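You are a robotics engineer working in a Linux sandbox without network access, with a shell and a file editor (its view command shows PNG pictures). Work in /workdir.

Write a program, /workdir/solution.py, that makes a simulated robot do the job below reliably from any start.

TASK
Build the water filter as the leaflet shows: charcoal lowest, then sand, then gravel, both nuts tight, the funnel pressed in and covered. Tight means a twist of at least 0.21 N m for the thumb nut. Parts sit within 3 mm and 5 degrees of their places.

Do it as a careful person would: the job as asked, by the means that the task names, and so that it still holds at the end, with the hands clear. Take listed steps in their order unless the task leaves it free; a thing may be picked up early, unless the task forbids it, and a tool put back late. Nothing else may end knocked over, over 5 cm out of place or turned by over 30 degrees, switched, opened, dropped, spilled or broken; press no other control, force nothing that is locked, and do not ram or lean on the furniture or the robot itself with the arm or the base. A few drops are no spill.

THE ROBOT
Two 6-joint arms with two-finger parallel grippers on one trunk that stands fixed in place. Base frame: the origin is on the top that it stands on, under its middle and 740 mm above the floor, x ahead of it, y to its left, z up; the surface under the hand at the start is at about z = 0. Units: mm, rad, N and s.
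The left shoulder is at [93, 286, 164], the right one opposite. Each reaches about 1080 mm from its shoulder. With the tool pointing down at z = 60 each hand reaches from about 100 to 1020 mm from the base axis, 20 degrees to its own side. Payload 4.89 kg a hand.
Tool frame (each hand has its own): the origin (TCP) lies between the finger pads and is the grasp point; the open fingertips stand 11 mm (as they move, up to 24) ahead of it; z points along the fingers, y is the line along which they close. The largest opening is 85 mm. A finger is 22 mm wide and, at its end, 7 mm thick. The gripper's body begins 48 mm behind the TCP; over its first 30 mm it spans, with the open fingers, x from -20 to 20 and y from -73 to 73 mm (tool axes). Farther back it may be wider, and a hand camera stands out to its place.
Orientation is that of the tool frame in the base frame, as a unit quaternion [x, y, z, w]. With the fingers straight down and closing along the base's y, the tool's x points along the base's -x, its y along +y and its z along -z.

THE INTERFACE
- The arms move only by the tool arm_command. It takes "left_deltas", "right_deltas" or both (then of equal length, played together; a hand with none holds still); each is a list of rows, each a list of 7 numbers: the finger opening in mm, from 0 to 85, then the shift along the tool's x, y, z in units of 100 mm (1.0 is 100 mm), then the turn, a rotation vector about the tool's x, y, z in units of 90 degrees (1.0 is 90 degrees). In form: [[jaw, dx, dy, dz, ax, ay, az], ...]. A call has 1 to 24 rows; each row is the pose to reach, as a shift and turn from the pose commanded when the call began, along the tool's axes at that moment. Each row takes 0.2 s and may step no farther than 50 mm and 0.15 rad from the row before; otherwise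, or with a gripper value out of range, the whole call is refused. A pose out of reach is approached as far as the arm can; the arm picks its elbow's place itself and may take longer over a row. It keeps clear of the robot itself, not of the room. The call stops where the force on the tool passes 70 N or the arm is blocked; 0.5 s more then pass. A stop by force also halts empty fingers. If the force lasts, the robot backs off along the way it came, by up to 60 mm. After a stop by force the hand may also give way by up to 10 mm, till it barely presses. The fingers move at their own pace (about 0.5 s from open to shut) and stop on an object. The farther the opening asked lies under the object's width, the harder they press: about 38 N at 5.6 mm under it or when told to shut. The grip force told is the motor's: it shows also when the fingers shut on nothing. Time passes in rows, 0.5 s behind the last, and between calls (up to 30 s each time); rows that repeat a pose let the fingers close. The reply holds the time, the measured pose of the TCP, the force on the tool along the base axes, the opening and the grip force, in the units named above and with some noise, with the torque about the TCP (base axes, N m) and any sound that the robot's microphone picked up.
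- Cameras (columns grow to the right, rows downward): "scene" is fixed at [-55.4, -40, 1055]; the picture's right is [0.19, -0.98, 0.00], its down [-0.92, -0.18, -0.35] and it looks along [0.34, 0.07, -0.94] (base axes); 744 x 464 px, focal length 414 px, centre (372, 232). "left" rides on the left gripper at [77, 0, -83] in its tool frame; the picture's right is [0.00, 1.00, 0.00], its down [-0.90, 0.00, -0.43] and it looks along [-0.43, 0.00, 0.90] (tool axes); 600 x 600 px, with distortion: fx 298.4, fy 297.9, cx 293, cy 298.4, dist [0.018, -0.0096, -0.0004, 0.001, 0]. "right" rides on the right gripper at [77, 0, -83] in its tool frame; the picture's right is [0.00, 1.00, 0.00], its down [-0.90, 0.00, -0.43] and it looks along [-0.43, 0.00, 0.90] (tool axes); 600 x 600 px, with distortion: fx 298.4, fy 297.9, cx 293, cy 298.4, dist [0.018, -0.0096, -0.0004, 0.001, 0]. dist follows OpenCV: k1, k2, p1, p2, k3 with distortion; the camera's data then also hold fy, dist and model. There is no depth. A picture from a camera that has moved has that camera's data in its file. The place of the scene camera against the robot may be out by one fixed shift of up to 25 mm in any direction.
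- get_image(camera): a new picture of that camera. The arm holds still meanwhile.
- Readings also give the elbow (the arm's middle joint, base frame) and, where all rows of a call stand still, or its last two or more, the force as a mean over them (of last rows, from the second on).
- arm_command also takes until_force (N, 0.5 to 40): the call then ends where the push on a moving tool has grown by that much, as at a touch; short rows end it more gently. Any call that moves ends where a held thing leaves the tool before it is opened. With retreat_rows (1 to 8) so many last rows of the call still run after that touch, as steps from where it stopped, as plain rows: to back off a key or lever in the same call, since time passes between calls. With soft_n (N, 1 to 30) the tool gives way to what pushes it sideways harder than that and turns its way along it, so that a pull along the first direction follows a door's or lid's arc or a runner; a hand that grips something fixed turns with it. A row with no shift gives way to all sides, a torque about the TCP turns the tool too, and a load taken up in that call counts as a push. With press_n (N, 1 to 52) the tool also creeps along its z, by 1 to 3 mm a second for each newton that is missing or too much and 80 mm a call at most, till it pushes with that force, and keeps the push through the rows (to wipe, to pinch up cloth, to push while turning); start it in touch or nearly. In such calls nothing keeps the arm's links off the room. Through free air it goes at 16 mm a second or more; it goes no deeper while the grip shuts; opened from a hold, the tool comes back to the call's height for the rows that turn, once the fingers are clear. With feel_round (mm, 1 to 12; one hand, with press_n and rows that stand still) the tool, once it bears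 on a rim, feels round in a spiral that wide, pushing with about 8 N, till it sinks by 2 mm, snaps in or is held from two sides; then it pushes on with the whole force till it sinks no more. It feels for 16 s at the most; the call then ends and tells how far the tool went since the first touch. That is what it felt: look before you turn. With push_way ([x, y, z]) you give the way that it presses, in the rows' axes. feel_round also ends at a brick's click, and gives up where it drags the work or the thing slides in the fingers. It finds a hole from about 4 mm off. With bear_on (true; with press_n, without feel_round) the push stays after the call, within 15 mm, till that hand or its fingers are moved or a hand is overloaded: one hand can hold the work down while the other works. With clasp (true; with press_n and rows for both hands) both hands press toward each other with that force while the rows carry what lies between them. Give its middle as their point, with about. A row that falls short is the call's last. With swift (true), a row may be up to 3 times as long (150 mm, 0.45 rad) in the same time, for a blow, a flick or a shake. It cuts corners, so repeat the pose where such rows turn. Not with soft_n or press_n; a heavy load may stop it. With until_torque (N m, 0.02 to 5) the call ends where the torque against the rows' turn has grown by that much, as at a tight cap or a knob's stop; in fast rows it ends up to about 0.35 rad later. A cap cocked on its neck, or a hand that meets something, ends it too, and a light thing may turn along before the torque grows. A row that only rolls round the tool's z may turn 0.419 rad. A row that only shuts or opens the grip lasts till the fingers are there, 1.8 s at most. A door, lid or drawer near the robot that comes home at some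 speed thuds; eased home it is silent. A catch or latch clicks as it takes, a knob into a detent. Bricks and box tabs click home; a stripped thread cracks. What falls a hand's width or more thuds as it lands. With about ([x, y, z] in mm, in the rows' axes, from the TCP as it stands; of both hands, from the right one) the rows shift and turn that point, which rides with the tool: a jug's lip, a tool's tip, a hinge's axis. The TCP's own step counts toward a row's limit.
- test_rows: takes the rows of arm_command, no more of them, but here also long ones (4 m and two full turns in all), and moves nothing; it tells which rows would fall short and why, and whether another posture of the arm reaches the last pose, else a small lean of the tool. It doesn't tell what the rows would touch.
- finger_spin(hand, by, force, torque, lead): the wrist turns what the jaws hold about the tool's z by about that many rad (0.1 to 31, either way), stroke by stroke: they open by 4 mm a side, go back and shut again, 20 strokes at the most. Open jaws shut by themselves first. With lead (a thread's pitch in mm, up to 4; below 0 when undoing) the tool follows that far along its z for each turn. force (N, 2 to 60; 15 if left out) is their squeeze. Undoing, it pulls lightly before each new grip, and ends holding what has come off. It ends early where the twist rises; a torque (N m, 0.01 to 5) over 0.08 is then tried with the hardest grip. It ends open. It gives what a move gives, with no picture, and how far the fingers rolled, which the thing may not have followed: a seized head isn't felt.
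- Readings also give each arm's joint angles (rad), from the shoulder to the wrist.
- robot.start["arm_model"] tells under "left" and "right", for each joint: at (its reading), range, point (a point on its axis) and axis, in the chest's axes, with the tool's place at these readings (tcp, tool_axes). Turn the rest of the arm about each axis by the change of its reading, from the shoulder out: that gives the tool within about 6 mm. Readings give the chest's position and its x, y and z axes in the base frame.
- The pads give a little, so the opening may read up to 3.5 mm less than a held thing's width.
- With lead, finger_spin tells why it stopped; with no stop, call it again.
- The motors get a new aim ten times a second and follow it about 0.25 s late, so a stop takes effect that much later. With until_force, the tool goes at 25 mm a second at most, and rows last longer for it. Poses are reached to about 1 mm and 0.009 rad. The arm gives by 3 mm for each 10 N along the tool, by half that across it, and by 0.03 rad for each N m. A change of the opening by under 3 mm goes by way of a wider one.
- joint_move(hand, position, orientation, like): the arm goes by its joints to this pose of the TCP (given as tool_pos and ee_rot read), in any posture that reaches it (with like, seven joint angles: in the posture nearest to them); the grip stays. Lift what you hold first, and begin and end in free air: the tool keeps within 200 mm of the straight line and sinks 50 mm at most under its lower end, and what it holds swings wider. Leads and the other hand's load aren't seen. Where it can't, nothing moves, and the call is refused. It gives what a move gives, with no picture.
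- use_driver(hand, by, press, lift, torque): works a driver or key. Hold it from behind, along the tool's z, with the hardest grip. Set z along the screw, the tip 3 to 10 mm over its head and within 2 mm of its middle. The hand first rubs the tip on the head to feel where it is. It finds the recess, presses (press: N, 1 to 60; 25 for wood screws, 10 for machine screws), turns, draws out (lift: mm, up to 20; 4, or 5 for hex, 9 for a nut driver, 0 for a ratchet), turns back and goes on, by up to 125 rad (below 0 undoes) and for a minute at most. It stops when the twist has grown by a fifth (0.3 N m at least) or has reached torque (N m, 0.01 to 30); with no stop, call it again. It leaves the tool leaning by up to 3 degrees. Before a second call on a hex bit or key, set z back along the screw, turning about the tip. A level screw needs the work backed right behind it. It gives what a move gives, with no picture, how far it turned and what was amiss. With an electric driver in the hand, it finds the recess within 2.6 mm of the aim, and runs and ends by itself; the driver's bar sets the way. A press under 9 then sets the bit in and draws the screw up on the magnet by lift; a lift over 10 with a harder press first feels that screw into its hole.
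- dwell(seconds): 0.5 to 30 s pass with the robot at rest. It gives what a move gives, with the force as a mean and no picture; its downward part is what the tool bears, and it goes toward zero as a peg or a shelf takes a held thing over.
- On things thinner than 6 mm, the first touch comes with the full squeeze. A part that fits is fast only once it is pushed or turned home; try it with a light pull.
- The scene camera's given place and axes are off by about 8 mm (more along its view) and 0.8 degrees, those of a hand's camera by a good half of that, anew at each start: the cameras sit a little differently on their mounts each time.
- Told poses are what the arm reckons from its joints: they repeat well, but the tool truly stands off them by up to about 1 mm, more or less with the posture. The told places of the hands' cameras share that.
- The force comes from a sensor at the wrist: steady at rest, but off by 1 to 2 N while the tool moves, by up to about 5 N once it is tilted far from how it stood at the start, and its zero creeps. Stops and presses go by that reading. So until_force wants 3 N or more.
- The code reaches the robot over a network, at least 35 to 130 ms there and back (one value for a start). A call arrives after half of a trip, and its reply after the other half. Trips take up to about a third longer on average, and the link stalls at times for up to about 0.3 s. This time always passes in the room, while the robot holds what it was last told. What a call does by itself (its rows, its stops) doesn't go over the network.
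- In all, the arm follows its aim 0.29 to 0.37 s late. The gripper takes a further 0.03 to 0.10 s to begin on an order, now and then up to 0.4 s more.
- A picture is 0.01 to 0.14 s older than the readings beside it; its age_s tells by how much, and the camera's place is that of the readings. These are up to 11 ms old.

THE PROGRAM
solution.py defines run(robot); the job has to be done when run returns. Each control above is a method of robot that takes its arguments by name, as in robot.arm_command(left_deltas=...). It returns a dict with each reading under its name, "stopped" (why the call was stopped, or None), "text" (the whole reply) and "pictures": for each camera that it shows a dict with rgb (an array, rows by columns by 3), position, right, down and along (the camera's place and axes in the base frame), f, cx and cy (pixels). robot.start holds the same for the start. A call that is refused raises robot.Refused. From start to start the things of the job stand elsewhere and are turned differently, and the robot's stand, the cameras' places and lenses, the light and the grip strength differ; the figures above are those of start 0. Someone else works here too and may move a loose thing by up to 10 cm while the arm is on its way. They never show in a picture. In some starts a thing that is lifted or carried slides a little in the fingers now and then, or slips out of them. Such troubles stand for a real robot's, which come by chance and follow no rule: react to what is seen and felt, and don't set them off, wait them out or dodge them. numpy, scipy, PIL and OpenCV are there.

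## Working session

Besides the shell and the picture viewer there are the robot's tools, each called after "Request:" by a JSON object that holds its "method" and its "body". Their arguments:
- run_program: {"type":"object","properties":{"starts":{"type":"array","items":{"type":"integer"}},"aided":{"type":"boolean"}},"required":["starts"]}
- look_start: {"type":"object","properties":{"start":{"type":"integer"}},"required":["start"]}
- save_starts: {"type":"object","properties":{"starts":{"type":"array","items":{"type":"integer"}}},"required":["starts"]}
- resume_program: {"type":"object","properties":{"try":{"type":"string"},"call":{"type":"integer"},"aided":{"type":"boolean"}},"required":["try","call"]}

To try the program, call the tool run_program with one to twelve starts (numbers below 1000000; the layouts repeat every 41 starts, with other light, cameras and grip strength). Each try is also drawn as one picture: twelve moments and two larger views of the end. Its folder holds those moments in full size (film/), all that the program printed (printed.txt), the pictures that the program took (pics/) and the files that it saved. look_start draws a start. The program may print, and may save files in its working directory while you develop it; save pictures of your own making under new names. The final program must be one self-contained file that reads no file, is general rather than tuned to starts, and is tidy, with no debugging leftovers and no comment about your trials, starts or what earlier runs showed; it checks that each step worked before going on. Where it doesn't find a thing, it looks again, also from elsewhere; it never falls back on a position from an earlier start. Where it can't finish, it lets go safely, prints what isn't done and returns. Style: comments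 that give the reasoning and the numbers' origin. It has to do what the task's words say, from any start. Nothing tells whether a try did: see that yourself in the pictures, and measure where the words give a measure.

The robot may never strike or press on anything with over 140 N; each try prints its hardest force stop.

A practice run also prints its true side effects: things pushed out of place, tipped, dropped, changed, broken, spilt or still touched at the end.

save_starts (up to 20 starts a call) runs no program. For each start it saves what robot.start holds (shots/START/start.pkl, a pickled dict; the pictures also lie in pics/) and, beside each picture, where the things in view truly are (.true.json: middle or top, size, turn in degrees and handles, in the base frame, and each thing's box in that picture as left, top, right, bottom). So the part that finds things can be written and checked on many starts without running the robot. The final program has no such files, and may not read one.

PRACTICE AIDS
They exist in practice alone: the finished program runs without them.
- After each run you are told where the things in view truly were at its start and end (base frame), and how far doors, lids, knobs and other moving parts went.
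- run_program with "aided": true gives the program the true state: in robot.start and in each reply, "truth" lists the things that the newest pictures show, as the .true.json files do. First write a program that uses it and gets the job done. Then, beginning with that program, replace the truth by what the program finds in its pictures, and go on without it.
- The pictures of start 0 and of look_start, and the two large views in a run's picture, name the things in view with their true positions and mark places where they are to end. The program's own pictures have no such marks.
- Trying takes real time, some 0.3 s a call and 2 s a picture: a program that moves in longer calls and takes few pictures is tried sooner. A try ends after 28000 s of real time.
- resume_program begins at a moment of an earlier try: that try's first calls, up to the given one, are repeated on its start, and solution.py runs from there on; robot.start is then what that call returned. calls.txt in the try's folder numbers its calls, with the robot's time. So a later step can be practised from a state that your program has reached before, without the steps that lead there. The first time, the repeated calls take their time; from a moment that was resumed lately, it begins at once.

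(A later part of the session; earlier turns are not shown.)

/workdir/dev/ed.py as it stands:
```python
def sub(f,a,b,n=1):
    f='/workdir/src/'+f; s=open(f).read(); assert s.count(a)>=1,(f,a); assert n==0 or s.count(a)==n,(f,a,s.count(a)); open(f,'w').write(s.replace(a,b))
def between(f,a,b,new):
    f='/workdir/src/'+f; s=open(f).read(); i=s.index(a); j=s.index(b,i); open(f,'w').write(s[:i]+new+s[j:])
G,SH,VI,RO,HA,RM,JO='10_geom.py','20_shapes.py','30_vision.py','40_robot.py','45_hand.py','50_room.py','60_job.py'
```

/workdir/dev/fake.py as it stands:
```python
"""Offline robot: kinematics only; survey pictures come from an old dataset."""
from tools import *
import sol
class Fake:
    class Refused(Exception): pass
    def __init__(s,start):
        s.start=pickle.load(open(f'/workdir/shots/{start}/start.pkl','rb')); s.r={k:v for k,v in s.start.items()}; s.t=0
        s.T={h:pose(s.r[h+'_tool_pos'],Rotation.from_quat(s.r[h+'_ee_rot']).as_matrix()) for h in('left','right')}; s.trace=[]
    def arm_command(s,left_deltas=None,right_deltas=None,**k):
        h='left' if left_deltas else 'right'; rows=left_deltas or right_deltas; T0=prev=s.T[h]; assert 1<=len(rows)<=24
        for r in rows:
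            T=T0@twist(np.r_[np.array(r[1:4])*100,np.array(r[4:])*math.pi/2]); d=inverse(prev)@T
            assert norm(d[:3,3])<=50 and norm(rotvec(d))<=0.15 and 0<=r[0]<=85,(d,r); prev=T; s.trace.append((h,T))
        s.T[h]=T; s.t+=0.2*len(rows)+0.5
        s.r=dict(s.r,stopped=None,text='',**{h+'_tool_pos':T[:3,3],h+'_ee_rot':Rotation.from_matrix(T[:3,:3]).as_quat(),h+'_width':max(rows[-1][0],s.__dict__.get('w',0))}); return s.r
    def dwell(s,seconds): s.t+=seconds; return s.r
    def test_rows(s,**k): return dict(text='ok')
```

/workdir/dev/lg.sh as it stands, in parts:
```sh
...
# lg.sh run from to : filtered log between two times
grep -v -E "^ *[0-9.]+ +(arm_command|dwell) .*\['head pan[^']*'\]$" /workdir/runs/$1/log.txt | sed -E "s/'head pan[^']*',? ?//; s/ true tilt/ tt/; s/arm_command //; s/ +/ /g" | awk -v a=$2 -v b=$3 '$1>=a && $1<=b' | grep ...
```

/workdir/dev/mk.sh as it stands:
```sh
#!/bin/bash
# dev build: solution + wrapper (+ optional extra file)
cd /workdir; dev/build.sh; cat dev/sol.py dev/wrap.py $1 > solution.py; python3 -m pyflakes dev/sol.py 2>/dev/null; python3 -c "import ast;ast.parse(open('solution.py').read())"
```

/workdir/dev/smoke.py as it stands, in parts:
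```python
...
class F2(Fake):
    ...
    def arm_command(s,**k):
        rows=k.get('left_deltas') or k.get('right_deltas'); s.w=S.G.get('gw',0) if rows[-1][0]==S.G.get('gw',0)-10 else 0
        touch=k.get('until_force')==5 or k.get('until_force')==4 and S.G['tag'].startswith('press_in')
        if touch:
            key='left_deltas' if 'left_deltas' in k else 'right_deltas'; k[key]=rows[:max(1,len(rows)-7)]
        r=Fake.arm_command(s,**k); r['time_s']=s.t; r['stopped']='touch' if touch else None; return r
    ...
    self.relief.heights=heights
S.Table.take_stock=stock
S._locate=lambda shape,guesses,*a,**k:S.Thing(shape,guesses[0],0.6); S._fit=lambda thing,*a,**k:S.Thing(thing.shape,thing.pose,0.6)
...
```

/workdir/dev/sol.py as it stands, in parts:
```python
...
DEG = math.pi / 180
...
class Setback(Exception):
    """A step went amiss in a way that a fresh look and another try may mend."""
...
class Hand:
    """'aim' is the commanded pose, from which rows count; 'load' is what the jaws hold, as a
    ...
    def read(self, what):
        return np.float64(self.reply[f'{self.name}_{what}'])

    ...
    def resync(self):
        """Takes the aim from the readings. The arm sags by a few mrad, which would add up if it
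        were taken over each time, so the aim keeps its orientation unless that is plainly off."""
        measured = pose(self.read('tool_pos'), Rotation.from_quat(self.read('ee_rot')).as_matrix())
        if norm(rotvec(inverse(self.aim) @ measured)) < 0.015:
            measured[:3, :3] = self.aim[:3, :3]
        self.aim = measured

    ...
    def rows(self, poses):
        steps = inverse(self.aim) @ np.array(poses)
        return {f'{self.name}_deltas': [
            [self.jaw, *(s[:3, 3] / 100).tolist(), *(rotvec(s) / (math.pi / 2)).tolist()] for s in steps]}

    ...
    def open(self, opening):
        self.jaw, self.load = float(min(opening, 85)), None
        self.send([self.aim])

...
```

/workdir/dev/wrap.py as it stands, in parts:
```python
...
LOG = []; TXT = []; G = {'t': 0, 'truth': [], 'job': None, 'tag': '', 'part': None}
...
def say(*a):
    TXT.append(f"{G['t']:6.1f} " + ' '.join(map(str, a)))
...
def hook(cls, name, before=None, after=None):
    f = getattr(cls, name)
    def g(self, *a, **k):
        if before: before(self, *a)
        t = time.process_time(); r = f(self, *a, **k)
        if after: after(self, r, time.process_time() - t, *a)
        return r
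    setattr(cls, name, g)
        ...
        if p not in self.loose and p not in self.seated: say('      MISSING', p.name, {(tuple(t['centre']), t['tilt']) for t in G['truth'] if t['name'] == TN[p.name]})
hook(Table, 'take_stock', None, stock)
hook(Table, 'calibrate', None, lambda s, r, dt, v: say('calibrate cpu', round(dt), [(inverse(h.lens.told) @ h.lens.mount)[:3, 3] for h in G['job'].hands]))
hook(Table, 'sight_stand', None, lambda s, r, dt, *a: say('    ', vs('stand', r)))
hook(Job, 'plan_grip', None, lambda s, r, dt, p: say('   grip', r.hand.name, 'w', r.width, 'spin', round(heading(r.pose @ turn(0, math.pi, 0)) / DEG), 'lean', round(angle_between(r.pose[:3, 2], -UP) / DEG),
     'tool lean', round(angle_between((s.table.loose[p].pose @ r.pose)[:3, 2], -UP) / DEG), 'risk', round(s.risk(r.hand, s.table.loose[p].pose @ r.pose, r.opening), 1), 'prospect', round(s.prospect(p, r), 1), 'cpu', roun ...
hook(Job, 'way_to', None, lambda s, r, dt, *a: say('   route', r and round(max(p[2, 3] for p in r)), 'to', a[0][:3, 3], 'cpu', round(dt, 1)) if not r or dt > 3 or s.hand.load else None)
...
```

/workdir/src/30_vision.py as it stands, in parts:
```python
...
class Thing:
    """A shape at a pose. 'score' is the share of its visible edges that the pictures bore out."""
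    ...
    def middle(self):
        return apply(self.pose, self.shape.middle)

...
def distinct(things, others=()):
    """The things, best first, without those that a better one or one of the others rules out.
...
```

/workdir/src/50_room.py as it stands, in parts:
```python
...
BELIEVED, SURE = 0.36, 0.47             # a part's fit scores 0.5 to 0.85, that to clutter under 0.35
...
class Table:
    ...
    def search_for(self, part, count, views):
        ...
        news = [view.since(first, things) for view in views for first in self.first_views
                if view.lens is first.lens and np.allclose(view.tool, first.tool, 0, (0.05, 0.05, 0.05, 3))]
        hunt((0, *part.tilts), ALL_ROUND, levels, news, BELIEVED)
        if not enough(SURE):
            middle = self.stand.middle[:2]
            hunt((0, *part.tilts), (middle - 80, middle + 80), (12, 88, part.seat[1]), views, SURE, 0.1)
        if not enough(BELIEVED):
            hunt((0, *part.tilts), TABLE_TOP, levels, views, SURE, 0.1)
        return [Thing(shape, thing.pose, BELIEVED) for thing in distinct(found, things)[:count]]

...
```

```bash
cd /workdir/dev; python3 - <<'E'
from ed import *
sub(RM,"return [Thing(shape, thing.pose, BELIEVED) for thing in distinct(found, things)[:count]]","return [Thing(shape, thing.pose, thing.score - 0.2) for thing in distinct(found, things)[:count]]")
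E
for d in ../runs/01[234]_*; do grep -H -B3 "left the fingers" $d/log.txt | grep -E "shut|arm_command|route" | sed -E "s/.*runs.//; s/'head pan[^']*',? ?//; s/ +/ /g" | cut -c1-210; done | head -50
```

```text
013_start22/log.txt- 286.1 route 365 to [470. 330. 92.2] cpu 0.2
013_start22/log.txt- 291.9 arm_command {} [470.0, 293.2, 362.1] F [0.1, -0.3, -0.2] w 18.9 ['heard: thud']
013_start22/log.txt- 293.0 arm_command {} [470.2, 313.9, 360.5] F [-0.6, 0.1, 0.8] w 0.0 ['stopped in row 3 (left hand): the held thing left the tool']
013_start22/log.txt- 413.2 arm_command {} [469.1, 319.3, 41.3] F [0.0, 0.6, 2.9] w 24.0 []
013_start22/log.txt- 413.2 shut 24.0 37.0 [469.1 319.3 41.3] F [0. 0.6 2.9]
013_start22/log.txt- 414.6 arm_command {} [468.5, 319.2, 75.7] F [0.3, 0.4, -0.5] w 0.0 []
014_start23/log.txt- 620.5 route 320 to [ 224.7 -179.2 316.5] cpu 0.2
014_start23/log.txt- 624.5 arm_command {} [294.7, -140.4, 312.2] F [1.3, 0.6, -0.3] w 0.0 ['heard: thud', 'stopped in row 16 (right hand): the held thing left the tool']
014_start25/log.txt- 146.7 arm_command {'until_force': 4} [317.6, -28.9, 221.4] F [-0.1, 0.5, -0.8] w 0.0 ['heard: thud', 'stopped in row 15 (right hand): the held thing left the tool']
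014_start25/log.txt- 354.0 shut 51.1 33.8 [ 513.6 -301.8 30.7] F [ 0. -0.2 -1. ]
014_start25/log.txt- 357.0 arm_command {'until_force': 10} [513.9, -301.8, 66.8] F [-0.5, 0.6, 0.0] w 0.0 ['stopped in row 8 (right hand): TOUCH']
014_start28/log.txt- 145.4 arm_command {'until_force': 4} [196.9, -67.7, 252.8] F [-0.1, -0.5, 0.0] w 0.0 ['heard: thud', 'stopped in row 10 (right hand): the held thing left the tool']
014_start28/log.txt- 343.4 shut 51.2 24.4 [ 193.6 -344. 30.5] F [ 0. 0.7 -0.2]
014_start3/log.txt- 239.6 arm_command {'until_force': 4} [509.3, -296.0, 39.7] F [0.4, 0.6, 1.6] w 38.4 ['stopped in row 11 (right hand): TOUCH']
014_start3/log.txt- 241.7 shut 23.9 40.0 [ 509.1 -295.9 42. ] F [0.6 0.2 1.2]
014_start3/log.txt- 244.5 arm_command {'until_force': 10} [509.0, -295.8, 76.1] F [1.0, 0.0, -0.4] w 0.0 ['stopped in row 8 (right hand): the held thing left the tool']
014_start35/log.txt- 149.4 route 298 to [333.1 -36. 297.5] cpu 0.1
014_start35/log.txt- 153.2 arm_command {} [332.8, -35.6, 297.7] F [-0.3, -0.5, -0.2] w 0.0 ['heard: thud', 'stopped in row 13 (left hand): the held thing left the tool']
014_start35/log.txt- 439.6 shut 53.9 27.6 [428.2 69.3 46.7] F [-0.4 -0.6 0.3]
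014_start7/log.txt- 369.2 shut 51.2 33.7 [238.2 2.2 30.9] F [0.7 0.1 0.2]
014_start7/log.txt- 371.9 arm_command {'until_force': 10} [238.5, 2.3, 66.9] F [-0.8, 1.0, 3.1] w 0.0 ['stopped in row 7 (left hand): TOUCH']
```

```bash
cd /workdir/dev; python3 - <<'E'
from ed import *
sub(RM,"return [Thing(shape, thing.pose, thing.score - 0.2) for thing in distinct(found, things)[:count]]","return [Thing(shape, thing.pose, max(thing.score - 0.2, 0)) for thing in distinct(found, things)[:count]]")
s=open('wrap.py').read()
if 'cands' not in s:
    s=s.replace("hook(Table, 'take_stock', None, stock)","""hook(Table, 'take_stock', None, stock)
_distinct = distinct
def distinct(t, o=()):
    G['last'] = _distinct(t, o); return G['last']
hook(Table, 'search_for', None, lambda s, r, dt, p, n, v: say('      cands', p.name, [(round(float(t.score), 2), t.middle.round().tolist(), round(t.tilt / DEG)) for t in G['last'][:4]]) if len(LOG) > 12 else None)""")
open('wrap.py','w').write(s)
E
cat > exp6.py <<'E'


# ===== practice only: lets parts fall, to exercise the recovery =====
DROP = {'left': None, 'done': set(), 'rng': None}
P_DROP, MAX_DROPS = 0.33, 4
def arm_drop(job, *a):
    if DROP['rng'] is None: DROP['rng'] = np.random.default_rng(int(np.sum(job.robot.start['pictures']['scene']['rgb'], dtype=np.int64)) + 1)
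    p = G['part']; DROP['left'] = None
    if p not in DROP['done']:
        DROP['done'].add(p)
        if DROP['rng'].random() < P_DROP and DROP.get('n', 0) < MAX_DROPS: DROP['left'] = int(DROP['rng'].integers(4, 34))
hook(Job, 'lift', arm_drop)
hook(Job, 'lower', lambda *a: DROP.update(left=None))
_send = Hand.send
def send(self, poses, **o):
    k = DROP['left']
    if k is None or not self.load: return _send(self, poses, **o)
    if k >= len(poses):
        DROP['left'] -= len(poses); return _send(self, poses, **o)
    DROP['left'] = None; DROP['n'] = DROP.get('n', 0) + 1
    poses = poses[:k + 3]; rows = self.rows(poses)
    for r in rows[f'{self.name}_deltas'][k:]: r[0] = min(self.held_width + 6, 85)
    self.reply = self.robot.arm_command(**rows); self.resync(); say('INJECT', G['part'].name, self.aim[:3, 3])
    self.open(self.held_width + 8); raise Setback('it was let fall')
Hand.send = send
E
./mk.sh dev/exp6.py; (timeout 500 python3 smoke.py 0) 2>&1 | tail -30
```

```text
 540.8    grip right w 54 spin -60 lean 135 tool lean 45 risk 0.0 prospect -12 cpu 0.6
 551.7    grip left w 54 spin -75 lean 0 tool lean 0 risk 0.0 prospect 26 cpu 0.3
 574.7    grip left w 54 spin 30 lean 135 tool lean 45 risk 0.0 prospect -12 cpu 0.5
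 579.3 PRINT cup: it does not stay in one place
 640.7    grip left w 54 spin -75 lean 0 tool lean 0 risk 0.0 prospect 26 cpu 0.3
 661.7    grip left w 54 spin 30 lean 135 tool lean 45 risk 0.0 prospect -12 cpu 0.6
 666.3    grip left w 54 spin -75 lean 0 tool lean 0 risk 0.0 prospect 26 cpu 0.3
 670.9 PRINT cup: it does not stay in one place
 731.2    grip right w 54 spin -60 lean 135 tool lean 45 risk 0.0 prospect -12 cpu 0.6
 742.1    grip left w 54 spin -75 lean 0 tool lean 0 risk 0.0 prospect 26 cpu 0.3
 765.1    grip left w 54 spin 30 lean 135 tool lean 45 risk 0.0 prospect -12 cpu 0.6
 769.7 PRINT cup: it does not stay in one place
 831.1    grip left w 54 spin -75 lean 0 tool lean 0 risk 0.0 prospect 26 cpu 0.3
 852.1    grip left w 54 spin 30 lean 135 tool lean 45 risk 0.0 prospect -12 cpu 0.5
 856.7    grip left w 54 spin -75 lean 0 tool lean 0 risk 0.0 prospect 26 cpu 0.3
 861.3 PRINT cup: it does not stay in one place
 921.4    grip right w 54 spin -60 lean 135 tool lean 45 risk 0.0 prospect -12 cpu 0.5
 932.3    grip left w 54 spin -75 lean 0 tool lean 0 risk 0.0 prospect 26 cpu 0.3
 955.3    grip left w 54 spin 30 lean 135 tool lean 45 risk 0.0 prospect -12 cpu 0.6
 959.9 PRINT cup: it does not stay in one place
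1021.3    grip left w 54 spin -75 lean 0 tool lean 0 risk 0.0 prospect 26 cpu 0.3
1042.3    grip left w 54 spin 30 lean 135 tool lean 45 risk 0.0 prospect -12 cpu 0.5
1046.9    grip left w 54 spin -75 lean 0 tool lean 0 risk 0.0 prospect 26 cpu 0.3
1051.5 PRINT cup: it does not stay in one place
1111.8    grip right w 54 spin -60 lean 135 tool lean 45 risk 0.0 prospect -12 cpu 0.5
1122.7    grip left w 54 spin -75 lean 0 tool lean 0 risk 0.0 prospect 26 cpu 0.3
1145.7    grip left w 54 spin 30 lean 135 tool lean 45 risk 0.0 prospect -12 cpu 0.5
1150.3 PRINT cup: it does not stay in one place
1163.4 PRINT Not done: cup, spout plate, charcoal, sand, gravel, first sleeve, second sleeve, top plate, first nut, second nut, funnel, lid
```

```bash
cd /workdir/dev; sed -i 's/^S.Table.take_stock=stock/S.Table.take_stock=stock; S.right_way_round=lambda t,v:t/' smoke.py; (timeout 550 python3 smoke.py 0) 2>&1 | tail -30
```

```text
296 sand: it was let fall
436 first sleeve: it was let fall
641 second nut: it was let fall
838 The filter is built.
  69.9    grip left w 54 spin -75 lean 0 tool lean 0 risk 0.0 prospect 26 cpu 0.3
 120.3    grip left w 24 spin -135 lean 0 tool lean 0 risk 0.0 prospect 26 cpu 0.3
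 140.0 PRINT spout plate: it was let fall
 204.6    released at 0
 204.6    grip left w 24 spin -45 lean 0 tool lean 0 risk 0.0 prospect 26 cpu 0.3
 250.5    grip left w 52 spin -60 lean 0 tool lean 0 risk 0.1 prospect 26 cpu 0.5
 281.1    grip left w 52 spin -60 lean 0 tool lean 0 risk 0.0 prospect 26 cpu 0.5
 295.7 PRINT sand: it was let fall
 355.4    released at 0
 355.4    grip right w 52 spin 15 lean 0 tool lean 0 risk 0.1 prospect 26 cpu 0.5
 389.8    grip right w 52 spin 30 lean 0 tool lean 0 risk 0.0 prospect 26 cpu 0.6
 416.1    grip right w 20 spin 60 lean 0 tool lean 0 risk 0.0 prospect 26 cpu 0.4
 436.2 PRINT first sleeve: it was let fall
 495.3    released at 0
 495.3    grip left w 20 spin 0 lean 0 tool lean 0 risk 0.0 prospect 26 cpu 0.5
 528.8    grip left w 20 spin 45 lean 0 tool lean 0 risk 0.0 prospect 26 cpu 0.4
 560.2    grip left w 32 spin -45 lean 0 tool lean 0 risk 0.0 prospect 24.0 cpu 0.6
 586.8    grip left w 30 spin -60 lean 0 tool lean 0 risk 0.0 prospect 26 cpu 0.7
 610.9    grip right w 30 spin 0 lean 0 tool lean 0 risk 0.2 prospect 26 cpu 0.3
 640.5 PRINT second nut: it was let fall
 702.0    released at 0
 702.0    grip right w 30 spin -45 lean 0 tool lean 0 risk 0.2 prospect 26 cpu 0.3
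 737.4    grip left w 58 spin -60 lean 45 tool lean 23 risk 0.0 prospect 26 cpu 2.1
 788.6    grip right w 16 spin 15 lean 0 tool lean 0 risk 0.1 prospect 16.0 cpu 0.3
 837.6 PRINT The filter is built.
```

Request:
{"method": "run_program", "body": {"starts": [1,4,5,6,7,8,9,10,11,16,37,39], "aided": true}}

```text
start 1: the program ran to its end; ended at 97 s after 263 calls; force stops 0; side effects: none; picture: runs/017_start1/film.png
truly, at the start (base frame, mm): filter stand middle [345.0, 20.0, 111.0], turned -90.0 degrees; steel cup middle [260.0, -111.0, 26.0], turned -87.0 degrees; spacer sleeve middle [379.0, 341.0, 59.0], turned -80.0 degrees; spacer sleeve middle [388.0, 291.0, 59.0], turned -80.0 degrees; spout plate middle [114.0, 133.0, 12.0], turned -1.0 degrees; top plate middle [200.0, 345.0, 13.0], turned 18.0 degrees; charcoal cartridge middle [370.0, -129.0, 22.0], turned 120.0 degrees; sand cartridge middle [218.0, 33.0, 22.0], turned 100.0 degrees; gravel cartridge middle [167.0, -56.0, 22.0], turned 68.0 degrees; thumb nut middle [441.0, -103.0, 8.0], turned 108.0 degrees; thumb nut middle [473.0, -3.0, 8.0], turned 50.0 degrees; funnel middle [239.0, 253.0, 31.0], turned 23.0 degrees; leaflet middle [615.0, 28.0, 133.0], turned -91.0 degrees; red fuse middle [397.0, -390.0, 23.0], turned -90.0 degrees; blue fuse middle [397.0, -426.0, 23.0], turned -90.0 degrees; yellow fuse middle [397.0, -462.0, 23.0], turned -90.0 degrees
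truly, at the end (base frame, mm): filter stand middle [345.0, 20.0, 111.0], turned -90.0 degrees; steel cup middle [260.0, -111.0, 26.0], turned -87.0 degrees; spacer sleeve middle [379.0, 341.0, 59.0], turned -80.0 degrees; spacer sleeve middle [388.0, 291.0, 59.0], turned -80.0 degrees; spout plate middle [114.0, 133.0, 12.0], turned -1.0 degrees; top plate middle [200.0, 345.0, 13.0], turned 18.0 degrees; charcoal cartridge middle [370.0, -129.0, 22.0], turned 120.0 degrees; sand cartridge middle [218.0, 33.0, 22.0], turned 100.0 degrees; gravel cartridge middle [167.0, -56.0, 22.0], turned 68.0 degrees; funnel lid middle [129.0, -153.0, 14.0], turned 106.0 degrees; funnel middle [239.0, 253.0, 31.0], turned 23.0 degrees
48 cup: there is no free way
48 cup: there is no free way
48 cup: there is no free way
48 cup: there is no free way
48 cup: there is no free way
48 cup: there is no free way
48 cup: there is no free way
48 cup: there is no free way
48 cup: there is no free way
48 cup: there is no free way
48 cup: there is no free way
48 cup: there is no free way
97 Not done: cup, spout plate, charcoal, sand, gravel, first sleeve, second sleeve, top plate, first nut, second nut, funnel, lid

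start 4: the program ran to its end; ended at 100 s after 263 calls; force stops 0; side effects: none; picture: runs/017_start4/film.png
truly, at the start (base frame, mm): filter stand middle [278.0, 22.0, 111.0], turned -90.0 degrees; steel cup middle [118.0, -41.0, 26.0], turned 160.0 degrees; spacer sleeve middle [352.0, 323.0, 59.0], turned -98.0 degrees; spacer sleeve middle [345.0, 274.0, 59.0], turned -98.0 degrees; spout plate middle [175.0, 301.0, 20.0], turned 60.0 degrees; top plate middle [256.0, 247.0, 27.0], turned -77.0 degrees; charcoal cartridge middle [496.0, -295.0, 22.0], turned 80.0 degrees; sand cartridge middle [383.0, -34.0, 22.0], turned -50.0 degrees; gravel cartridge middle [376.0, -142.0, 22.0], turned -66.0 degrees; funnel lid middle [180.0, -168.0, 14.0], turned 119.0 degrees; thumb nut middle [389.0, -233.0, 8.0], turned 53.0 degrees; thumb nut middle [110.0, -214.0, 8.0], turned -179.0 degrees; funnel middle [521.0, 352.0, 26.0], turned 175.0 degrees; leaflet middle [566.0, 20.0, 133.0], turned -90.0 degrees; red fuse middle [347.0, -390.0, 23.0], turned -90.0 degrees; blue fuse middle [347.0, -426.0, 23.0], turned -90.0 degrees
truly, at the end (base frame, mm): filter stand middle [278.0, 22.0, 111.0], turned -90.0 degrees; steel cup middle [118.0, -41.0, 26.0], turned 160.0 degrees; spacer sleeve middle [352.0, 323.0, 59.0], turned -98.0 degrees; spacer sleeve middle [345.0, 274.0, 59.0], turned -98.0 degrees; spout plate middle [175.0, 301.0, 20.0], turned 60.0 degrees; top plate middle [256.0, 247.0, 27.0], turned -77.0 degrees; charcoal cartridge middle [496.0, -295.0, 22.0], turned 80.0 degrees; sand cartridge middle [383.0, -34.0, 22.0], turned -50.0 degrees; gravel cartridge middle [376.0, -142.0, 22.0], turned -66.0 degrees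; funnel lid middle [180.0, -168.0, 14.0], turned 119.0 degrees; thumb nut middle [389.0, -233.0, 8.0], turned 53.0 degrees; thumb nut middle [110.0, -214.0, 8.0], turned -179.0 degrees; funnel middle [521.0, 352.0, 26.0], turned 175.0 degrees
50 cup: there is no free way
50 cup: there is no free way
50 cup: there is no free way
50 cup: there is no free way
50 cup: there is no free way
50 cup: there is no free way
50 cup: there is no free way
50 cup: there is no free way
50 cup: there is no free way
50 cup: there is no free way
50 cup: there is no free way
50 cup: there is no free way
100 Not done: cup, spout plate, charcoal, sand, gravel, first sleeve, second sleeve, top plate, first nut, second nut, funnel, lid

start 5: the program ran to its end; ended at 96 s after 263 calls; force stops 0; side effects: none; picture: runs/017_start5/film.png
truly, at the start (base frame, mm): filter stand middle [288.0, 10.0, 111.0], turned 85.0 degrees; steel cup middle [277.0, -167.0, 26.0], turned 64.0 degrees; spacer sleeve middle [432.0, 317.0, 59.0], turned -93.0 degrees; spacer sleeve middle [430.0, 267.0, 59.0], turned -93.0 degrees; spout plate middle [252.0, 299.0, 20.0], turned -35.0 degrees; top plate middle [449.0, 45.0, 10.0], turned -88.0 degrees; charcoal cartridge middle [454.0, -192.0, 22.0], turned -151.0 degrees; sand cartridge middle [162.0, -14.0, 22.0], turned -152.0 degrees; gravel cartridge middle [117.0, -154.0, 22.0], turned -126.0 degrees; funnel lid middle [335.0, -261.0, 14.0], turned 73.0 degrees; thumb nut middle [437.0, -295.0, 8.0], turned -30.0 degrees; thumb nut middle [402.0, -84.0, 8.0], turned 145.0 degrees; funnel middle [552.0, 312.0, 26.0], turned 129.0 degrees; leaflet middle [611.0, 35.0, 133.0], turned -88.0 degrees; parts holder middle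 [344.0, 251.0, 14.0], turned -93.0 degrees; red fuse middle [397.0, -390.0, 23.0], turned -90.0 degrees
truly, at the end (base frame, mm): filter stand middle [288.0, 10.0, 111.0], turned 85.0 degrees; steel cup middle [277.0, -167.0, 26.0], turned 64.0 degrees; spacer sleeve middle [432.0, 317.0, 59.0], turned -93.0 degrees; spacer sleeve middle [430.0, 267.0, 59.0], turned -93.0 degrees; spout plate middle [252.0, 299.0, 20.0], turned -35.0 degrees; top plate middle [449.0, 45.0, 10.0], turned -88.0 degrees; charcoal cartridge middle [454.0, -192.0, 22.0], turned -151.0 degrees; sand cartridge middle [162.0, -14.0, 22.0], turned -152.0 degrees; gravel cartridge middle [117.0, -154.0, 22.0], turned -126.0 degrees; funnel lid middle [335.0, -261.0, 14.0], turned 73.0 degrees; thumb nut middle [437.0, -295.0, 8.0], turned -30.0 degrees; thumb nut middle [402.0, -84.0, 8.0], turned 145.0 degrees; funnel middle [552.0, 312.0, 26.0], turned 129.0 degrees
49 cup: there is no free way
49 cup: there is no free way
49 cup: there is no free way
49 cup: there is no free way
49 cup: there is no free way
49 cup: there is no free way
49 cup: there is no free way
49 cup: there is no free way
49 cup: there is no free way
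49 cup: there is no free way
49 cup: there is no free way
49 cup: there is no free way
96 Not done: cup, spout plate, charcoal, sand, gravel, first sleeve, second sleeve, top plate, first nut, second nut, funnel, lid

start 6: the program ran to its end; ended at 92 s after 263 calls; force stops 0; side effects: none; picture: runs/017_start6/film.png
truly, at the start (base frame, mm): filter stand middle [320.0, 19.0, 111.0], turned 90.0 degrees; steel cup middle [156.0, -6.0, 26.0], turned 161.0 degrees; spacer sleeve middle [325.0, 333.0, 59.0], turned -90.0 degrees; spacer sleeve middle [325.0, 283.0, 59.0], turned -90.0 degrees; spout plate middle [148.0, 141.0, 12.0], turned 45.0 degrees; top plate middle [245.0, 264.0, 27.0], turned -90.0 degrees; charcoal cartridge middle [294.0, -201.0, 22.0], turned -5.0 degrees; sand cartridge middle [162.0, -134.0, 22.0], turned -63.0 degrees; gravel cartridge middle [269.0, -313.0, 22.0], turned -8.0 degrees; funnel lid middle [69.0, -223.0, 14.0], turned -61.0 degrees; thumb nut middle [409.0, -15.0, 8.0], turned 32.0 degrees; thumb nut middle [346.0, -302.0, 8.0], turned -5.0 degrees; funnel middle [421.0, 346.0, 26.0], turned 163.0 degrees; leaflet middle [549.0, -15.0, 133.0], turned -91.0 degrees; parts holder middle [240.0, 264.0, 14.0], turned -90.0 degrees
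truly, at the end (base frame, mm): filter stand middle [320.0, 19.0, 111.0], turned 90.0 degrees; steel cup middle [156.0, -6.0, 26.0], turned 161.0 degrees; spacer sleeve middle [325.0, 333.0, 59.0], turned -90.0 degrees; spacer sleeve middle [325.0, 283.0, 59.0], turned -90.0 degrees; spout plate middle [148.0, 141.0, 12.0], turned 45.0 degrees; top plate middle [245.0, 264.0, 27.0], turned -90.0 degrees; charcoal cartridge middle [294.0, -201.0, 22.0], turned -5.0 degrees; sand cartridge middle [162.0, -134.0, 22.0], turned -63.0 degrees; gravel cartridge middle [269.0, -313.0, 22.0], turned -8.0 degrees; funnel lid middle [69.0, -223.0, 14.0], turned -61.0 degrees; thumb nut middle [409.0, -15.0, 8.0], turned 32.0 degrees; thumb nut middle [346.0, -302.0, 8.0], turned -5.0 degrees; funnel middle [421.0, 346.0, 26.0], turned 163.0 degrees
49 cup: there is no free way
49 cup: there is no free way
49 cup: there is no free way
49 cup: there is no free way
49 cup: there is no free way
49 cup: there is no free way
49 cup: there is no free way
49 cup: there is no free way
49 cup: there is no free way
49 cup: there is no free way
49 cup: there is no free way
49 cup: there is no free way
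92 Not done: cup, spout plate, charcoal, sand, gravel, first sleeve, second sleeve, top plate, first nut, second nut, funnel, lid

start 7: the program ran to its end; ended at 87 s after 263 calls; force stops 0; side effects: none; picture: runs/017_start7/film.png
truly, at the start (base frame, mm): filter stand middle [347.0, -144.0, 111.0], turned -77.0 degrees; steel cup middle [100.0, -80.0, 26.0], turned -6.0 degrees; spacer sleeve middle [316.0, 260.0, 59.0], turned -102.0 degrees; spacer sleeve middle [306.0, 211.0, 59.0], turned -102.0 degrees; spout plate middle [81.0, 182.0, 12.0], turned 90.0 degrees; top plate middle [224.0, 208.0, 27.0], turned -102.0 degrees; charcoal cartridge middle [262.0, -339.0, 22.0], turned -63.0 degrees; sand cartridge middle [238.0, 1.0, 22.0], turned 36.0 degrees; gravel cartridge middle [77.0, -286.0, 22.0], turned 27.0 degrees; funnel lid middle [376.0, -290.0, 14.0], turned -72.0 degrees; thumb nut middle [422.0, -398.0, 8.0], turned -177.0 degrees; thumb nut middle [232.0, -173.0, 8.0], turned 141.0 degrees; funnel middle [368.0, -6.0, 26.0], turned -83.0 degrees; leaflet middle [552.0, -70.0, 133.0], turned -87.0 degrees; blue fuse middle [347.0, -476.0, 23.0], turned -90.0 degrees; red fuse middle [347.0, -440.0, 23.0], turned -90.0 degrees
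truly, at the end (base frame, mm): filter stand middle [347.0, -144.0, 111.0], turned -77.0 degrees; steel cup middle [100.0, -80.0, 26.0], turned -6.0 degrees; spacer sleeve middle [316.0, 260.0, 59.0], turned -102.0 degrees; spacer sleeve middle [306.0, 211.0, 59.0], turned -102.0 degrees; spout plate middle [81.0, 182.0, 12.0], turned 90.0 degrees; top plate middle [224.0, 208.0, 27.0], turned -102.0 degrees; charcoal cartridge middle [262.0, -339.0, 22.0], turned -63.0 degrees; sand cartridge middle [238.0, 1.0, 22.0], turned 36.0 degrees; gravel cartridge middle [77.0, -286.0, 22.0], turned 27.0 degrees; funnel lid middle [376.0, -290.0, 14.0], turned -72.0 degrees; thumb nut middle [422.0, -398.0, 8.0], turned -177.0 degrees; thumb nut middle [232.0, -173.0, 8.0], turned 141.0 degrees; funnel middle [368.0, -6.0, 26.0], turned -83.0 degrees
48 cup: there is no free way
48 cup: there is no free way
48 cup: there is no free way
48 cup: there is no free way
48 cup: there is no free way
48 cup: there is no free way
48 cup: there is no free way
48 cup: there is no free way
48 cup: there is no free way
48 cup: there is no free way
48 cup: there is no free way
48 cup: there is no free way
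87 Not done: cup, spout plate, charcoal, sand, gravel, first sleeve, second sleeve, top plate, first nut, second nut, funnel, lid

start 8: the program ran to its end; ended at 93 s after 263 calls; force stops 0; side effects: none; picture: runs/017_start8/film.png
truly, at the start (base frame, mm): filter stand middle [349.0, -13.0, 111.0], turned 136.0 degrees; steel cup middle [443.0, -190.0, 26.0], turned 14.0 degrees; spacer sleeve middle [388.0, 302.0, 59.0], turned -94.0 degrees; spacer sleeve middle [385.0, 252.0, 59.0], turned -94.0 degrees; spout plate middle [119.0, 139.0, 12.0], turned 33.0 degrees; top plate middle [320.0, 216.0, 27.0], turned 92.0 degrees; charcoal cartridge middle [241.0, -217.0, 22.0], turned 32.0 degrees; sand cartridge middle [200.0, 25.0, 22.0], turned -39.0 degrees; gravel cartridge middle [597.0, -300.0, 22.0], turned -44.0 degrees; funnel lid middle [425.0, -318.0, 14.0], turned 2.0 degrees; thumb nut middle [481.0, -83.0, 8.0], turned -57.0 degrees; thumb nut middle [263.0, -147.0, 8.0], turned 7.0 degrees; funnel middle [467.0, 404.0, 26.0], turned -126.0 degrees; leaflet middle [614.0, -10.0, 133.0], turned -90.0 degrees; red fuse middle [397.0, -390.0, 23.0], turned -90.0 degrees; blue fuse middle [397.0, -426.0, 23.0], turned -90.0 degrees
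truly, at the end (base frame, mm): filter stand middle [349.0, -13.0, 111.0], turned 136.0 degrees; steel cup middle [443.0, -190.0, 26.0], turned 14.0 degrees; spacer sleeve middle [388.0, 302.0, 59.0], turned -94.0 degrees; spacer sleeve middle [385.0, 252.0, 59.0], turned -94.0 degrees; spout plate middle [119.0, 139.0, 12.0], turned 33.0 degrees; top plate middle [320.0, 216.0, 27.0], turned 92.0 degrees; charcoal cartridge middle [241.0, -217.0, 22.0], turned 32.0 degrees; sand cartridge middle [200.0, 25.0, 22.0], turned -39.0 degrees; gravel cartridge middle [597.0, -300.0, 22.0], turned -44.0 degrees; funnel lid middle [425.0, -318.0, 14.0], turned 2.0 degrees; thumb nut middle [481.0, -83.0, 8.0], turned -57.0 degrees; thumb nut middle [263.0, -147.0, 8.0], turned 7.0 degrees; funnel middle [467.0, 404.0, 26.0], turned -126.0 degrees
48 cup: there is no free way
48 cup: there is no free way
48 cup: there is no free way
48 cup: there is no free way
48 cup: there is no free way
48 cup: there is no free way
48 cup: there is no free way
48 cup: there is no free way
48 cup: there is no free way
48 cup: there is no free way
48 cup: there is no free way
48 cup: there is no free way
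93 Not done: cup, spout plate, charcoal, sand, gravel, first sleeve, second sleeve, top plate, first nut, second nut, funnel, lid

start 9: the program ran to its end; ended at 96 s after 263 calls; force stops 0; side effects: none; picture: runs/017_start9/film.png
truly, at the start (base frame, mm): filter stand middle [344.0, 24.0, 111.0], turned -87.0 degrees; steel cup middle [242.0, -186.0, 26.0], turned 110.0 degrees; spacer sleeve middle [333.0, 356.0, 59.0], turned -83.0 degrees; spacer sleeve middle [339.0, 306.0, 59.0], turned -83.0 degrees; spout plate middle [543.0, 320.0, 12.0], turned 53.0 degrees; top plate middle [267.0, 379.0, 19.0], turned 90.0 degrees; charcoal cartridge middle [513.0, -288.0, 22.0], turned -143.0 degrees; sand cartridge middle [352.0, -193.0, 22.0], turned 122.0 degrees; gravel cartridge middle [297.0, -291.0, 22.0], turned 176.0 degrees; funnel lid middle [381.0, -277.0, 14.0], turned -87.0 degrees; thumb nut middle [213.0, -31.0, 8.0], turned -7.0 degrees; thumb nut middle [339.0, -98.0, 8.0], turned -101.0 degrees; leaflet middle [588.0, -16.0, 133.0], turned -88.0 degrees; red fuse middle [397.0, -390.0, 23.0], turned -90.0 degrees; blue fuse middle [397.0, -426.0, 23.0], turned -90.0 degrees; battery cell middle [317.0, -390.0, 38.0], turned -90.0 degrees
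truly, at the end (base frame, mm): filter stand middle [344.0, 24.0, 111.0], turned -87.0 degrees; steel cup middle [242.0, -186.0, 26.0], turned 110.0 degrees; spacer sleeve middle [333.0, 356.0, 59.0], turned -83.0 degrees; spacer sleeve middle [339.0, 306.0, 59.0], turned -83.0 degrees; spout plate middle [543.0, 320.0, 12.0], turned 53.0 degrees; top plate middle [267.0, 379.0, 19.0], turned 90.0 degrees; charcoal cartridge middle [513.0, -288.0, 22.0], turned -143.0 degrees; thumb nut middle [213.0, -31.0, 8.0], turned -7.0 degrees; funnel middle [154.0, 261.0, 31.0], turned 62.0 degrees
49 cup: there is no free way
49 cup: there is no free way
49 cup: there is no free way
49 cup: there is no free way
49 cup: there is no free way
49 cup: there is no free way
49 cup: there is no free way
49 cup: there is no free way
49 cup: there is no free way
49 cup: there is no free way
49 cup: there is no free way
49 cup: there is no free way
96 Not done: cup, spout plate, charcoal, sand, gravel, first sleeve, second sleeve, top plate, first nut, second nut, funnel, lid

start 10: the program ran to its end; ended at 94 s after 263 calls; force stops 0; side effects: none; picture: runs/017_start10/film.png
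truly, at the start (base frame, mm): filter stand middle [390.0, 65.0, 111.0], turned -2.0 degrees; steel cup middle [405.0, -78.0, 26.0], turned 144.0 degrees; spacer sleeve middle [389.0, 367.0, 59.0], turned -112.0 degrees; spacer sleeve middle [370.0, 320.0, 59.0], turned -112.0 degrees; spout plate middle [231.0, 279.0, 17.0], turned 6.0 degrees; top plate middle [166.0, 99.0, 10.0], turned 35.0 degrees; charcoal cartridge middle [286.0, -164.0, 22.0], turned -69.0 degrees; sand cartridge middle [316.0, -75.0, 22.0], turned -28.0 degrees; gravel cartridge middle [159.0, -208.0, 22.0], turned 178.0 degrees; funnel lid middle [159.0, -56.0, 14.0], turned 55.0 degrees; thumb nut middle [509.0, -288.0, 8.0], turned 162.0 degrees; thumb nut middle [242.0, 80.0, 8.0], turned 177.0 degrees; funnel middle [327.0, 400.0, 31.0], turned 92.0 degrees; leaflet middle [610.0, 60.0, 133.0], turned -91.0 degrees; parts holder middle [284.0, 333.0, 14.0], turned -112.0 degrees; red fuse middle [397.0, -340.0, 23.0], turned -90.0 degrees
truly, at the end (base frame, mm): filter stand middle [390.0, 65.0, 111.0], turned -2.0 degrees; steel cup middle [405.0, -78.0, 26.0], turned 144.0 degrees; spacer sleeve middle [389.0, 367.0, 59.0], turned -112.0 degrees; spacer sleeve middle [370.0, 320.0, 59.0], turned -112.0 degrees; spout plate middle [231.0, 279.0, 17.0], turned 6.0 degrees; top plate middle [166.0, 99.0, 10.0], turned 35.0 degrees; charcoal cartridge middle [286.0, -164.0, 22.0], turned -69.0 degrees; sand cartridge middle [316.0, -75.0, 22.0], turned -28.0 degrees; gravel cartridge middle [159.0, -208.0, 22.0], turned 178.0 degrees; funnel lid middle [159.0, -56.0, 14.0], turned 55.0 degrees; thumb nut middle [509.0, -288.0, 8.0], turned 162.0 degrees; thumb nut middle [242.0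, 80.0, 8.0], turned 177.0 degrees; funnel middle [327.0, 400.0, 31.0], turned 92.0 degrees
48 cup: there is no free way
48 cup: there is no free way
48 cup: there is no free way
48 cup: there is no free way
48 cup: there is no free way
48 cup: there is no free way
48 cup: there is no free way
48 cup: there is no free way
48 cup: there is no free way
48 cup: there is no free way
48 cup: there is no free way
48 cup: there is no free way
94 Not done: cup, spout plate, charcoal, sand, gravel, first sleeve, second sleeve, top plate, first nut, second nut, funnel, lid

start 11: the program ran to its end; ended at 105 s after 263 calls; force stops 0; side effects: none; picture: runs/017_start11/film.png
truly, at the start (base frame, mm): filter stand middle [345.0, 20.0, 111.0], turned -90.0 degrees; steel cup middle [409.0, -177.0, 26.0], turned -47.0 degrees; spacer sleeve middle [420.0, 289.0, 59.0], turned -109.0 degrees; spacer sleeve middle [404.0, 242.0, 59.0], turned -109.0 degrees; spout plate middle [178.0, 185.0, 12.0], turned 19.0 degrees; top plate middle [330.0, 293.0, 25.0], turned -100.0 degrees; charcoal cartridge middle [248.0, -89.0, 22.0], turned -90.0 degrees; sand cartridge middle [400.0, -278.0, 22.0], turned -168.0 degrees; gravel cartridge middle [149.0, -50.0, 22.0], turned -81.0 degrees; funnel lid middle [597.0, -246.0, 14.0], turned 84.0 degrees; thumb nut middle [321.0, -107.0, 8.0], turned 174.0 degrees; thumb nut middle [457.0, 46.0, 8.0], turned -138.0 degrees; funnel middle [220.0, 59.0, 26.0], turned 59.0 degrees; leaflet middle [610.0, 42.0, 133.0], turned -92.0 degrees; parts holder middle [317.0, 251.0, 14.0], turned -109.0 degrees; red fuse middle [397.0, -390.0, 23.0], turned -90.0 degrees
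truly, at the end (base frame, mm): filter stand middle [345.0, 20.0, 111.0], turned -90.0 degrees; steel cup middle [409.0, -177.0, 26.0], turned -47.0 degrees; spacer sleeve middle [420.0, 289.0, 59.0], turned -109.0 degrees; spacer sleeve middle [404.0, 242.0, 59.0], turned -109.0 degrees; spout plate middle [178.0, 185.0, 12.0], turned 19.0 degrees; top plate middle [330.0, 293.0, 25.0], turned -100.0 degrees; charcoal cartridge middle [248.0, -89.0, 22.0], turned -90.0 degrees; sand cartridge middle [400.0, -278.0, 22.0], turned -168.0 degrees; gravel cartridge middle [149.0, -50.0, 22.0], turned -81.0 degrees; funnel lid middle [597.0, -246.0, 14.0], turned 84.0 degrees; thumb nut middle [321.0, -107.0, 8.0], turned 174.0 degrees; thumb nut middle [457.0, 46.0, 8.0], turned -138.0 degrees; funnel middle [220.0, 59.0, 26.0], turned 59.0 degrees
51 cup: there is no free way
51 cup: there is no free way
51 cup: there is no free way
51 cup: there is no free way
51 cup: there is no free way
51 cup: there is no free way
51 cup: there is no free way
51 cup: there is no free way
51 cup: there is no free way
51 cup: there is no free way
51 cup: there is no free way
51 cup: there is no free way
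105 Not done: cup, spout plate, charcoal, sand, gravel, first sleeve, second sleeve, top plate, first nut, second nut, funnel, lid

start 16: the program ran to its end; ended at 89 s after 263 calls; force stops 0; side effects: none; picture: runs/017_start16/film.png
truly, at the start (base frame, mm): filter stand middle [182.0, 123.0, 111.0], turned 150.0 degrees; steel cup middle [254.0, -73.0, 26.0], turned 35.0 degrees; spacer sleeve middle [410.0, 468.0, 59.0], turned -81.0 degrees; spacer sleeve middle [418.0, 419.0, 59.0], turned -81.0 degrees; spout plate middle [216.0, 440.0, 17.0], turned -117.0 degrees; top plate middle [409.0, 563.0, 10.0], turned 141.0 degrees; charcoal cartridge middle [155.0, -51.0, 22.0], turned 95.0 degrees; sand cartridge middle [445.0, -81.0, 22.0], turned -178.0 degrees; gravel cartridge middle [444.0, 64.0, 22.0], turned 117.0 degrees; funnel lid middle [400.0, -166.0, 14.0], turned -10.0 degrees; thumb nut middle [209.0, -159.0, 8.0], turned -85.0 degrees; thumb nut middle [589.0, -193.0, 8.0], turned 16.0 degrees; funnel middle [336.0, 95.0, 26.0], turned -19.0 degrees; leaflet middle [614.0, 90.0, 133.0], turned -90.0 degrees; parts holder middle [337.0, 386.0, 14.0], turned -81.0 degrees; red fuse middle [397.0, -290.0, 23.0], turned -90.0 degrees
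truly, at the end (base frame, mm): filter stand middle [182.0, 123.0, 111.0], turned 150.0 degrees; steel cup middle [254.0, -73.0, 26.0], turned 35.0 degrees; spacer sleeve middle [410.0, 468.0, 59.0], turned -81.0 degrees; spacer sleeve middle [418.0, 419.0, 59.0], turned -81.0 degrees; spout plate middle [216.0, 440.0, 17.0], turned -117.0 degrees; top plate middle [409.0, 563.0, 10.0], turned 141.0 degrees; charcoal cartridge middle [155.0, -51.0, 22.0], turned 95.0 degrees; sand cartridge middle [445.0, -81.0, 22.0], turned -178.0 degrees; gravel cartridge middle [444.0, 64.0, 22.0], turned 117.0 degrees; funnel lid middle [400.0, -166.0, 14.0], turned -10.0 degrees; thumb nut middle [209.0, -159.0, 8.0], turned -85.0 degrees; thumb nut middle [589.0, -193.0, 8.0], turned 16.0 degrees; funnel middle [336.0, 95.0, 26.0], turned -19.0 degrees
49 cup: there is no free way
49 cup: there is no free way
49 cup: there is no free way
49 cup: there is no free way
49 cup: there is no free way
49 cup: there is no free way
49 cup: there is no free way
49 cup: there is no free way
49 cup: there is no free way
49 cup: there is no free way
49 cup: there is no free way
49 cup: there is no free way
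89 Not done: cup, spout plate, charcoal, sand, gravel, first sleeve, second sleeve, top plate, first nut, second nut, funnel, lid

start 37: the program ran to its end; ended at 99 s after 263 calls; force stops 0; side effects: none; picture: runs/017_start37/film.png
truly, at the start (base frame, mm): filter stand middle [348.0, 7.0, 111.0], turned -96.0 degrees; steel cup middle [154.0, -42.0, 26.0], turned -175.0 degrees; spacer sleeve middle [385.0, 325.0, 59.0], turned -97.0 degrees; spacer sleeve middle [378.0, 275.0, 59.0], turned -97.0 degrees; spout plate middle [132.0, 72.0, 12.0], turned 171.0 degrees; top plate middle [172.0, 304.0, 24.0], turned 31.0 degrees; charcoal cartridge middle [457.0, 104.0, 22.0], turned -19.0 degrees; sand cartridge middle [235.0, -277.0, 22.0], turned -32.0 degrees; gravel cartridge middle [295.0, -175.0, 22.0], turned -41.0 degrees; funnel lid middle [406.0, -249.0, 14.0], turned -141.0 degrees; thumb nut middle [234.0, -95.0, 8.0], turned 15.0 degrees; thumb nut middle [457.0, -49.0, 8.0], turned 5.0 degrees; funnel middle [572.0, 279.0, 26.0], turned -136.0 degrees; leaflet middle [606.0, -22.0, 133.0], turned -91.0 degrees; parts holder middle [292.0, 265.0, 14.0], turned -97.0 degrees
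truly, at the end (base frame, mm): filter stand middle [348.0, 7.0, 111.0], turned -96.0 degrees; steel cup middle [154.0, -42.0, 26.0], turned -175.0 degrees; spacer sleeve middle [385.0, 325.0, 59.0], turned -97.0 degrees; spacer sleeve middle [378.0, 275.0, 59.0], turned -97.0 degrees; spout plate middle [132.0, 72.0, 12.0], turned 171.0 degrees; top plate middle [172.0, 304.0, 24.0], turned 31.0 degrees; charcoal cartridge middle [457.0, 104.0, 22.0], turned -19.0 degrees; sand cartridge middle [235.0, -277.0, 22.0], turned -32.0 degrees; gravel cartridge middle [295.0, -175.0, 22.0], turned -41.0 degrees; thumb nut middle [234.0, -95.0, 8.0], turned 15.0 degrees; funnel middle [572.0, 279.0, 26.0], turned -136.0 degrees
49 cup: there is no free way
49 cup: there is no free way
49 cup: there is no free way
49 cup: there is no free way
49 cup: there is no free way
49 cup: there is no free way
49 cup: there is no free way
49 cup: there is no free way
49 cup: there is no free way
49 cup: there is no free way
49 cup: there is no free way
49 cup: there is no free way
99 Not done: cup, spout plate, charcoal, sand, gravel, first sleeve, second sleeve, top plate, first nut, second nut, funnel, lid

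start 39: the program ran to its end; ended at 84 s after 263 calls; force stops 0; side effects: none; picture: runs/017_start39/film.png
truly, at the start (base frame, mm): filter stand middle [347.0, 13.0, 111.0], turned -84.0 degrees; steel cup middle [193.0, -144.0, 26.0], turned 164.0 degrees; spacer sleeve middle [390.0, 313.0, 59.0], turned -104.0 degrees; spacer sleeve middle [377.0, 265.0, 59.0], turned -104.0 degrees; spout plate middle [211.0, 19.0, 12.0], turned -90.0 degrees; top plate middle [184.0, 339.0, 24.0], turned -60.0 degrees; charcoal cartridge middle [322.0, -272.0, 22.0], turned 5.0 degrees; sand cartridge middle [469.0, -41.0, 22.0], turned -73.0 degrees; gravel cartridge middle [445.0, -132.0, 22.0], turned -15.0 degrees; funnel lid middle [462.0, -265.0, 14.0], turned -103.0 degrees; thumb nut middle [470.0, 97.0, 8.0], turned -43.0 degrees; thumb nut middle [328.0, -163.0, 8.0], turned 123.0 degrees; funnel middle [272.0, 203.0, 31.0], turned 5.0 degrees; red fuse middle [397.0, -390.0, 23.0], turned -90.0 degrees; blue fuse middle [397.0, -426.0, 23.0], turned -90.0 degrees; yellow fuse middle [397.0, -462.0, 23.0], turned -90.0 degrees
truly, at the end (base frame, mm): filter stand middle [347.0, 13.0, 111.0], turned -84.0 degrees; steel cup middle [193.0, -144.0, 26.0], turned 164.0 degrees; spacer sleeve middle [390.0, 313.0, 59.0], turned -104.0 degrees; spacer sleeve middle [377.0, 265.0, 59.0], turned -104.0 degrees; spout plate middle [211.0, 19.0, 12.0], turned -90.0 degrees; top plate middle [184.0, 339.0, 24.0], turned -60.0 degrees; charcoal cartridge middle [322.0, -272.0, 22.0], turned 5.0 degrees; sand cartridge middle [469.0, -41.0, 22.0], turned -73.0 degrees; gravel cartridge middle [445.0, -132.0, 22.0], turned -15.0 degrees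; funnel lid middle [462.0, -265.0, 14.0], turned -103.0 degrees; thumb nut middle [470.0, 97.0, 8.0], turned -43.0 degrees; thumb nut middle [328.0, -163.0, 8.0], turned 123.0 degrees; funnel middle [272.0, 203.0, 31.0], turned 5.0 degrees
46 cup: there is no free way
46 cup: there is no free way
46 cup: there is no free way
46 cup: there is no free way
46 cup: there is no free way
46 cup: there is no free way
46 cup: there is no free way
46 cup: there is no free way
46 cup: there is no free way
46 cup: there is no free way
46 cup: there is no free way
46 cup: there is no free way
84 Not done: cup, spout plate, charcoal, sand, gravel, first sleeve, second sleeve, top plate, first nut, second nut, funnel, lid
```

```bash
cd /workdir; head -8 runs/017_start1/log.txt | cut -c1-330; grep -m3 test_rows runs/016_start25/log.txt | cut -c1-400; sed -n 1,40p dev/exp5.py | grep -n -i "test_rows" ; head -40 runs/017_start1/calls.txt | cut -c1-150 | tail -22
```

```text
  11.6 survey:cup pic 0
  48.4     test_rows right hand would fall short: row 9, 10, 11, 12, 13, 14 (row 9: joint 6 at its end (1 is at the shoulder); short by 18.0 mm and 1.361 rad; another posture of the arm reaches the last pose)
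  48.4     test_rows right hand would fall short: row 9, 10, 11, 12, 13, 14 (row 9: joint 6 at its end (1 is at the shoulder); short by 18.0 mm and 1.361 rad; another posture of the arm reaches the last pose)
  48.4     test_rows right hand would fall short: row 9, 10, 11, 12, 13, 14 (row 9: joint 6 at its end (1 is at the shoulder); short by 18.0 mm and 1.361 rad; another posture of the arm reaches the last pose)
  48.4     test_rows right hand would fall short: row 9, 10, 11, 12, 13, 14 (row 9: joint 6 at its end (1 is at the shoulder); short by 18.0 mm and 1.361 rad; another posture of the arm reaches the last pose)
  48.4     test_rows right hand would fall short: row 9, 10, 11, 12, 13, 14 (row 9: joint 6 at its end (1 is at the shoulder); short by 18.0 mm and 1.361 rad; another posture of the arm reaches the last pose)
  48.4     test_rows right hand would fall short: row 9, 10, 11, 12, 13, 14 (row 9: joint 6 at its end (1 is at the shoulder); short by 18.0 mm and 1.361 rad; another posture of the arm reaches the last pose)
  48.4     test_rows right hand would fall short: row 9, 10, 11, 12, 13, 14 (row 9: joint 6 at its end (1 is at the shoulder); short by 18.0 mm and 1.361 rad; another posture of the arm reaches the last pose)
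19 28.0 s test_rows
20 30.2 s arm_command
21 31.4 s dwell
22 31.5 s get_image
23 31.7 s test_rows
24 36.3 s arm_command
25 37.5 s dwell
26 37.6 s get_image
27 37.8 s test_rows
28 40.0 s arm_command
29 41.2 s dwell
30 41.3 s get_image
31 41.5 s test_rows
32 47.1 s arm_command
33 48.4 s arm_command
34 48.6 s test_rows
35 48.7 s test_rows
36 48.9 s test_rows
37 49.1 s test_rows
38 49.2 s test_rows
39 49.4 s test_rows
40 49.6 s test_rows
grep: runs/016_start25/log.txt: No such file or directory
```

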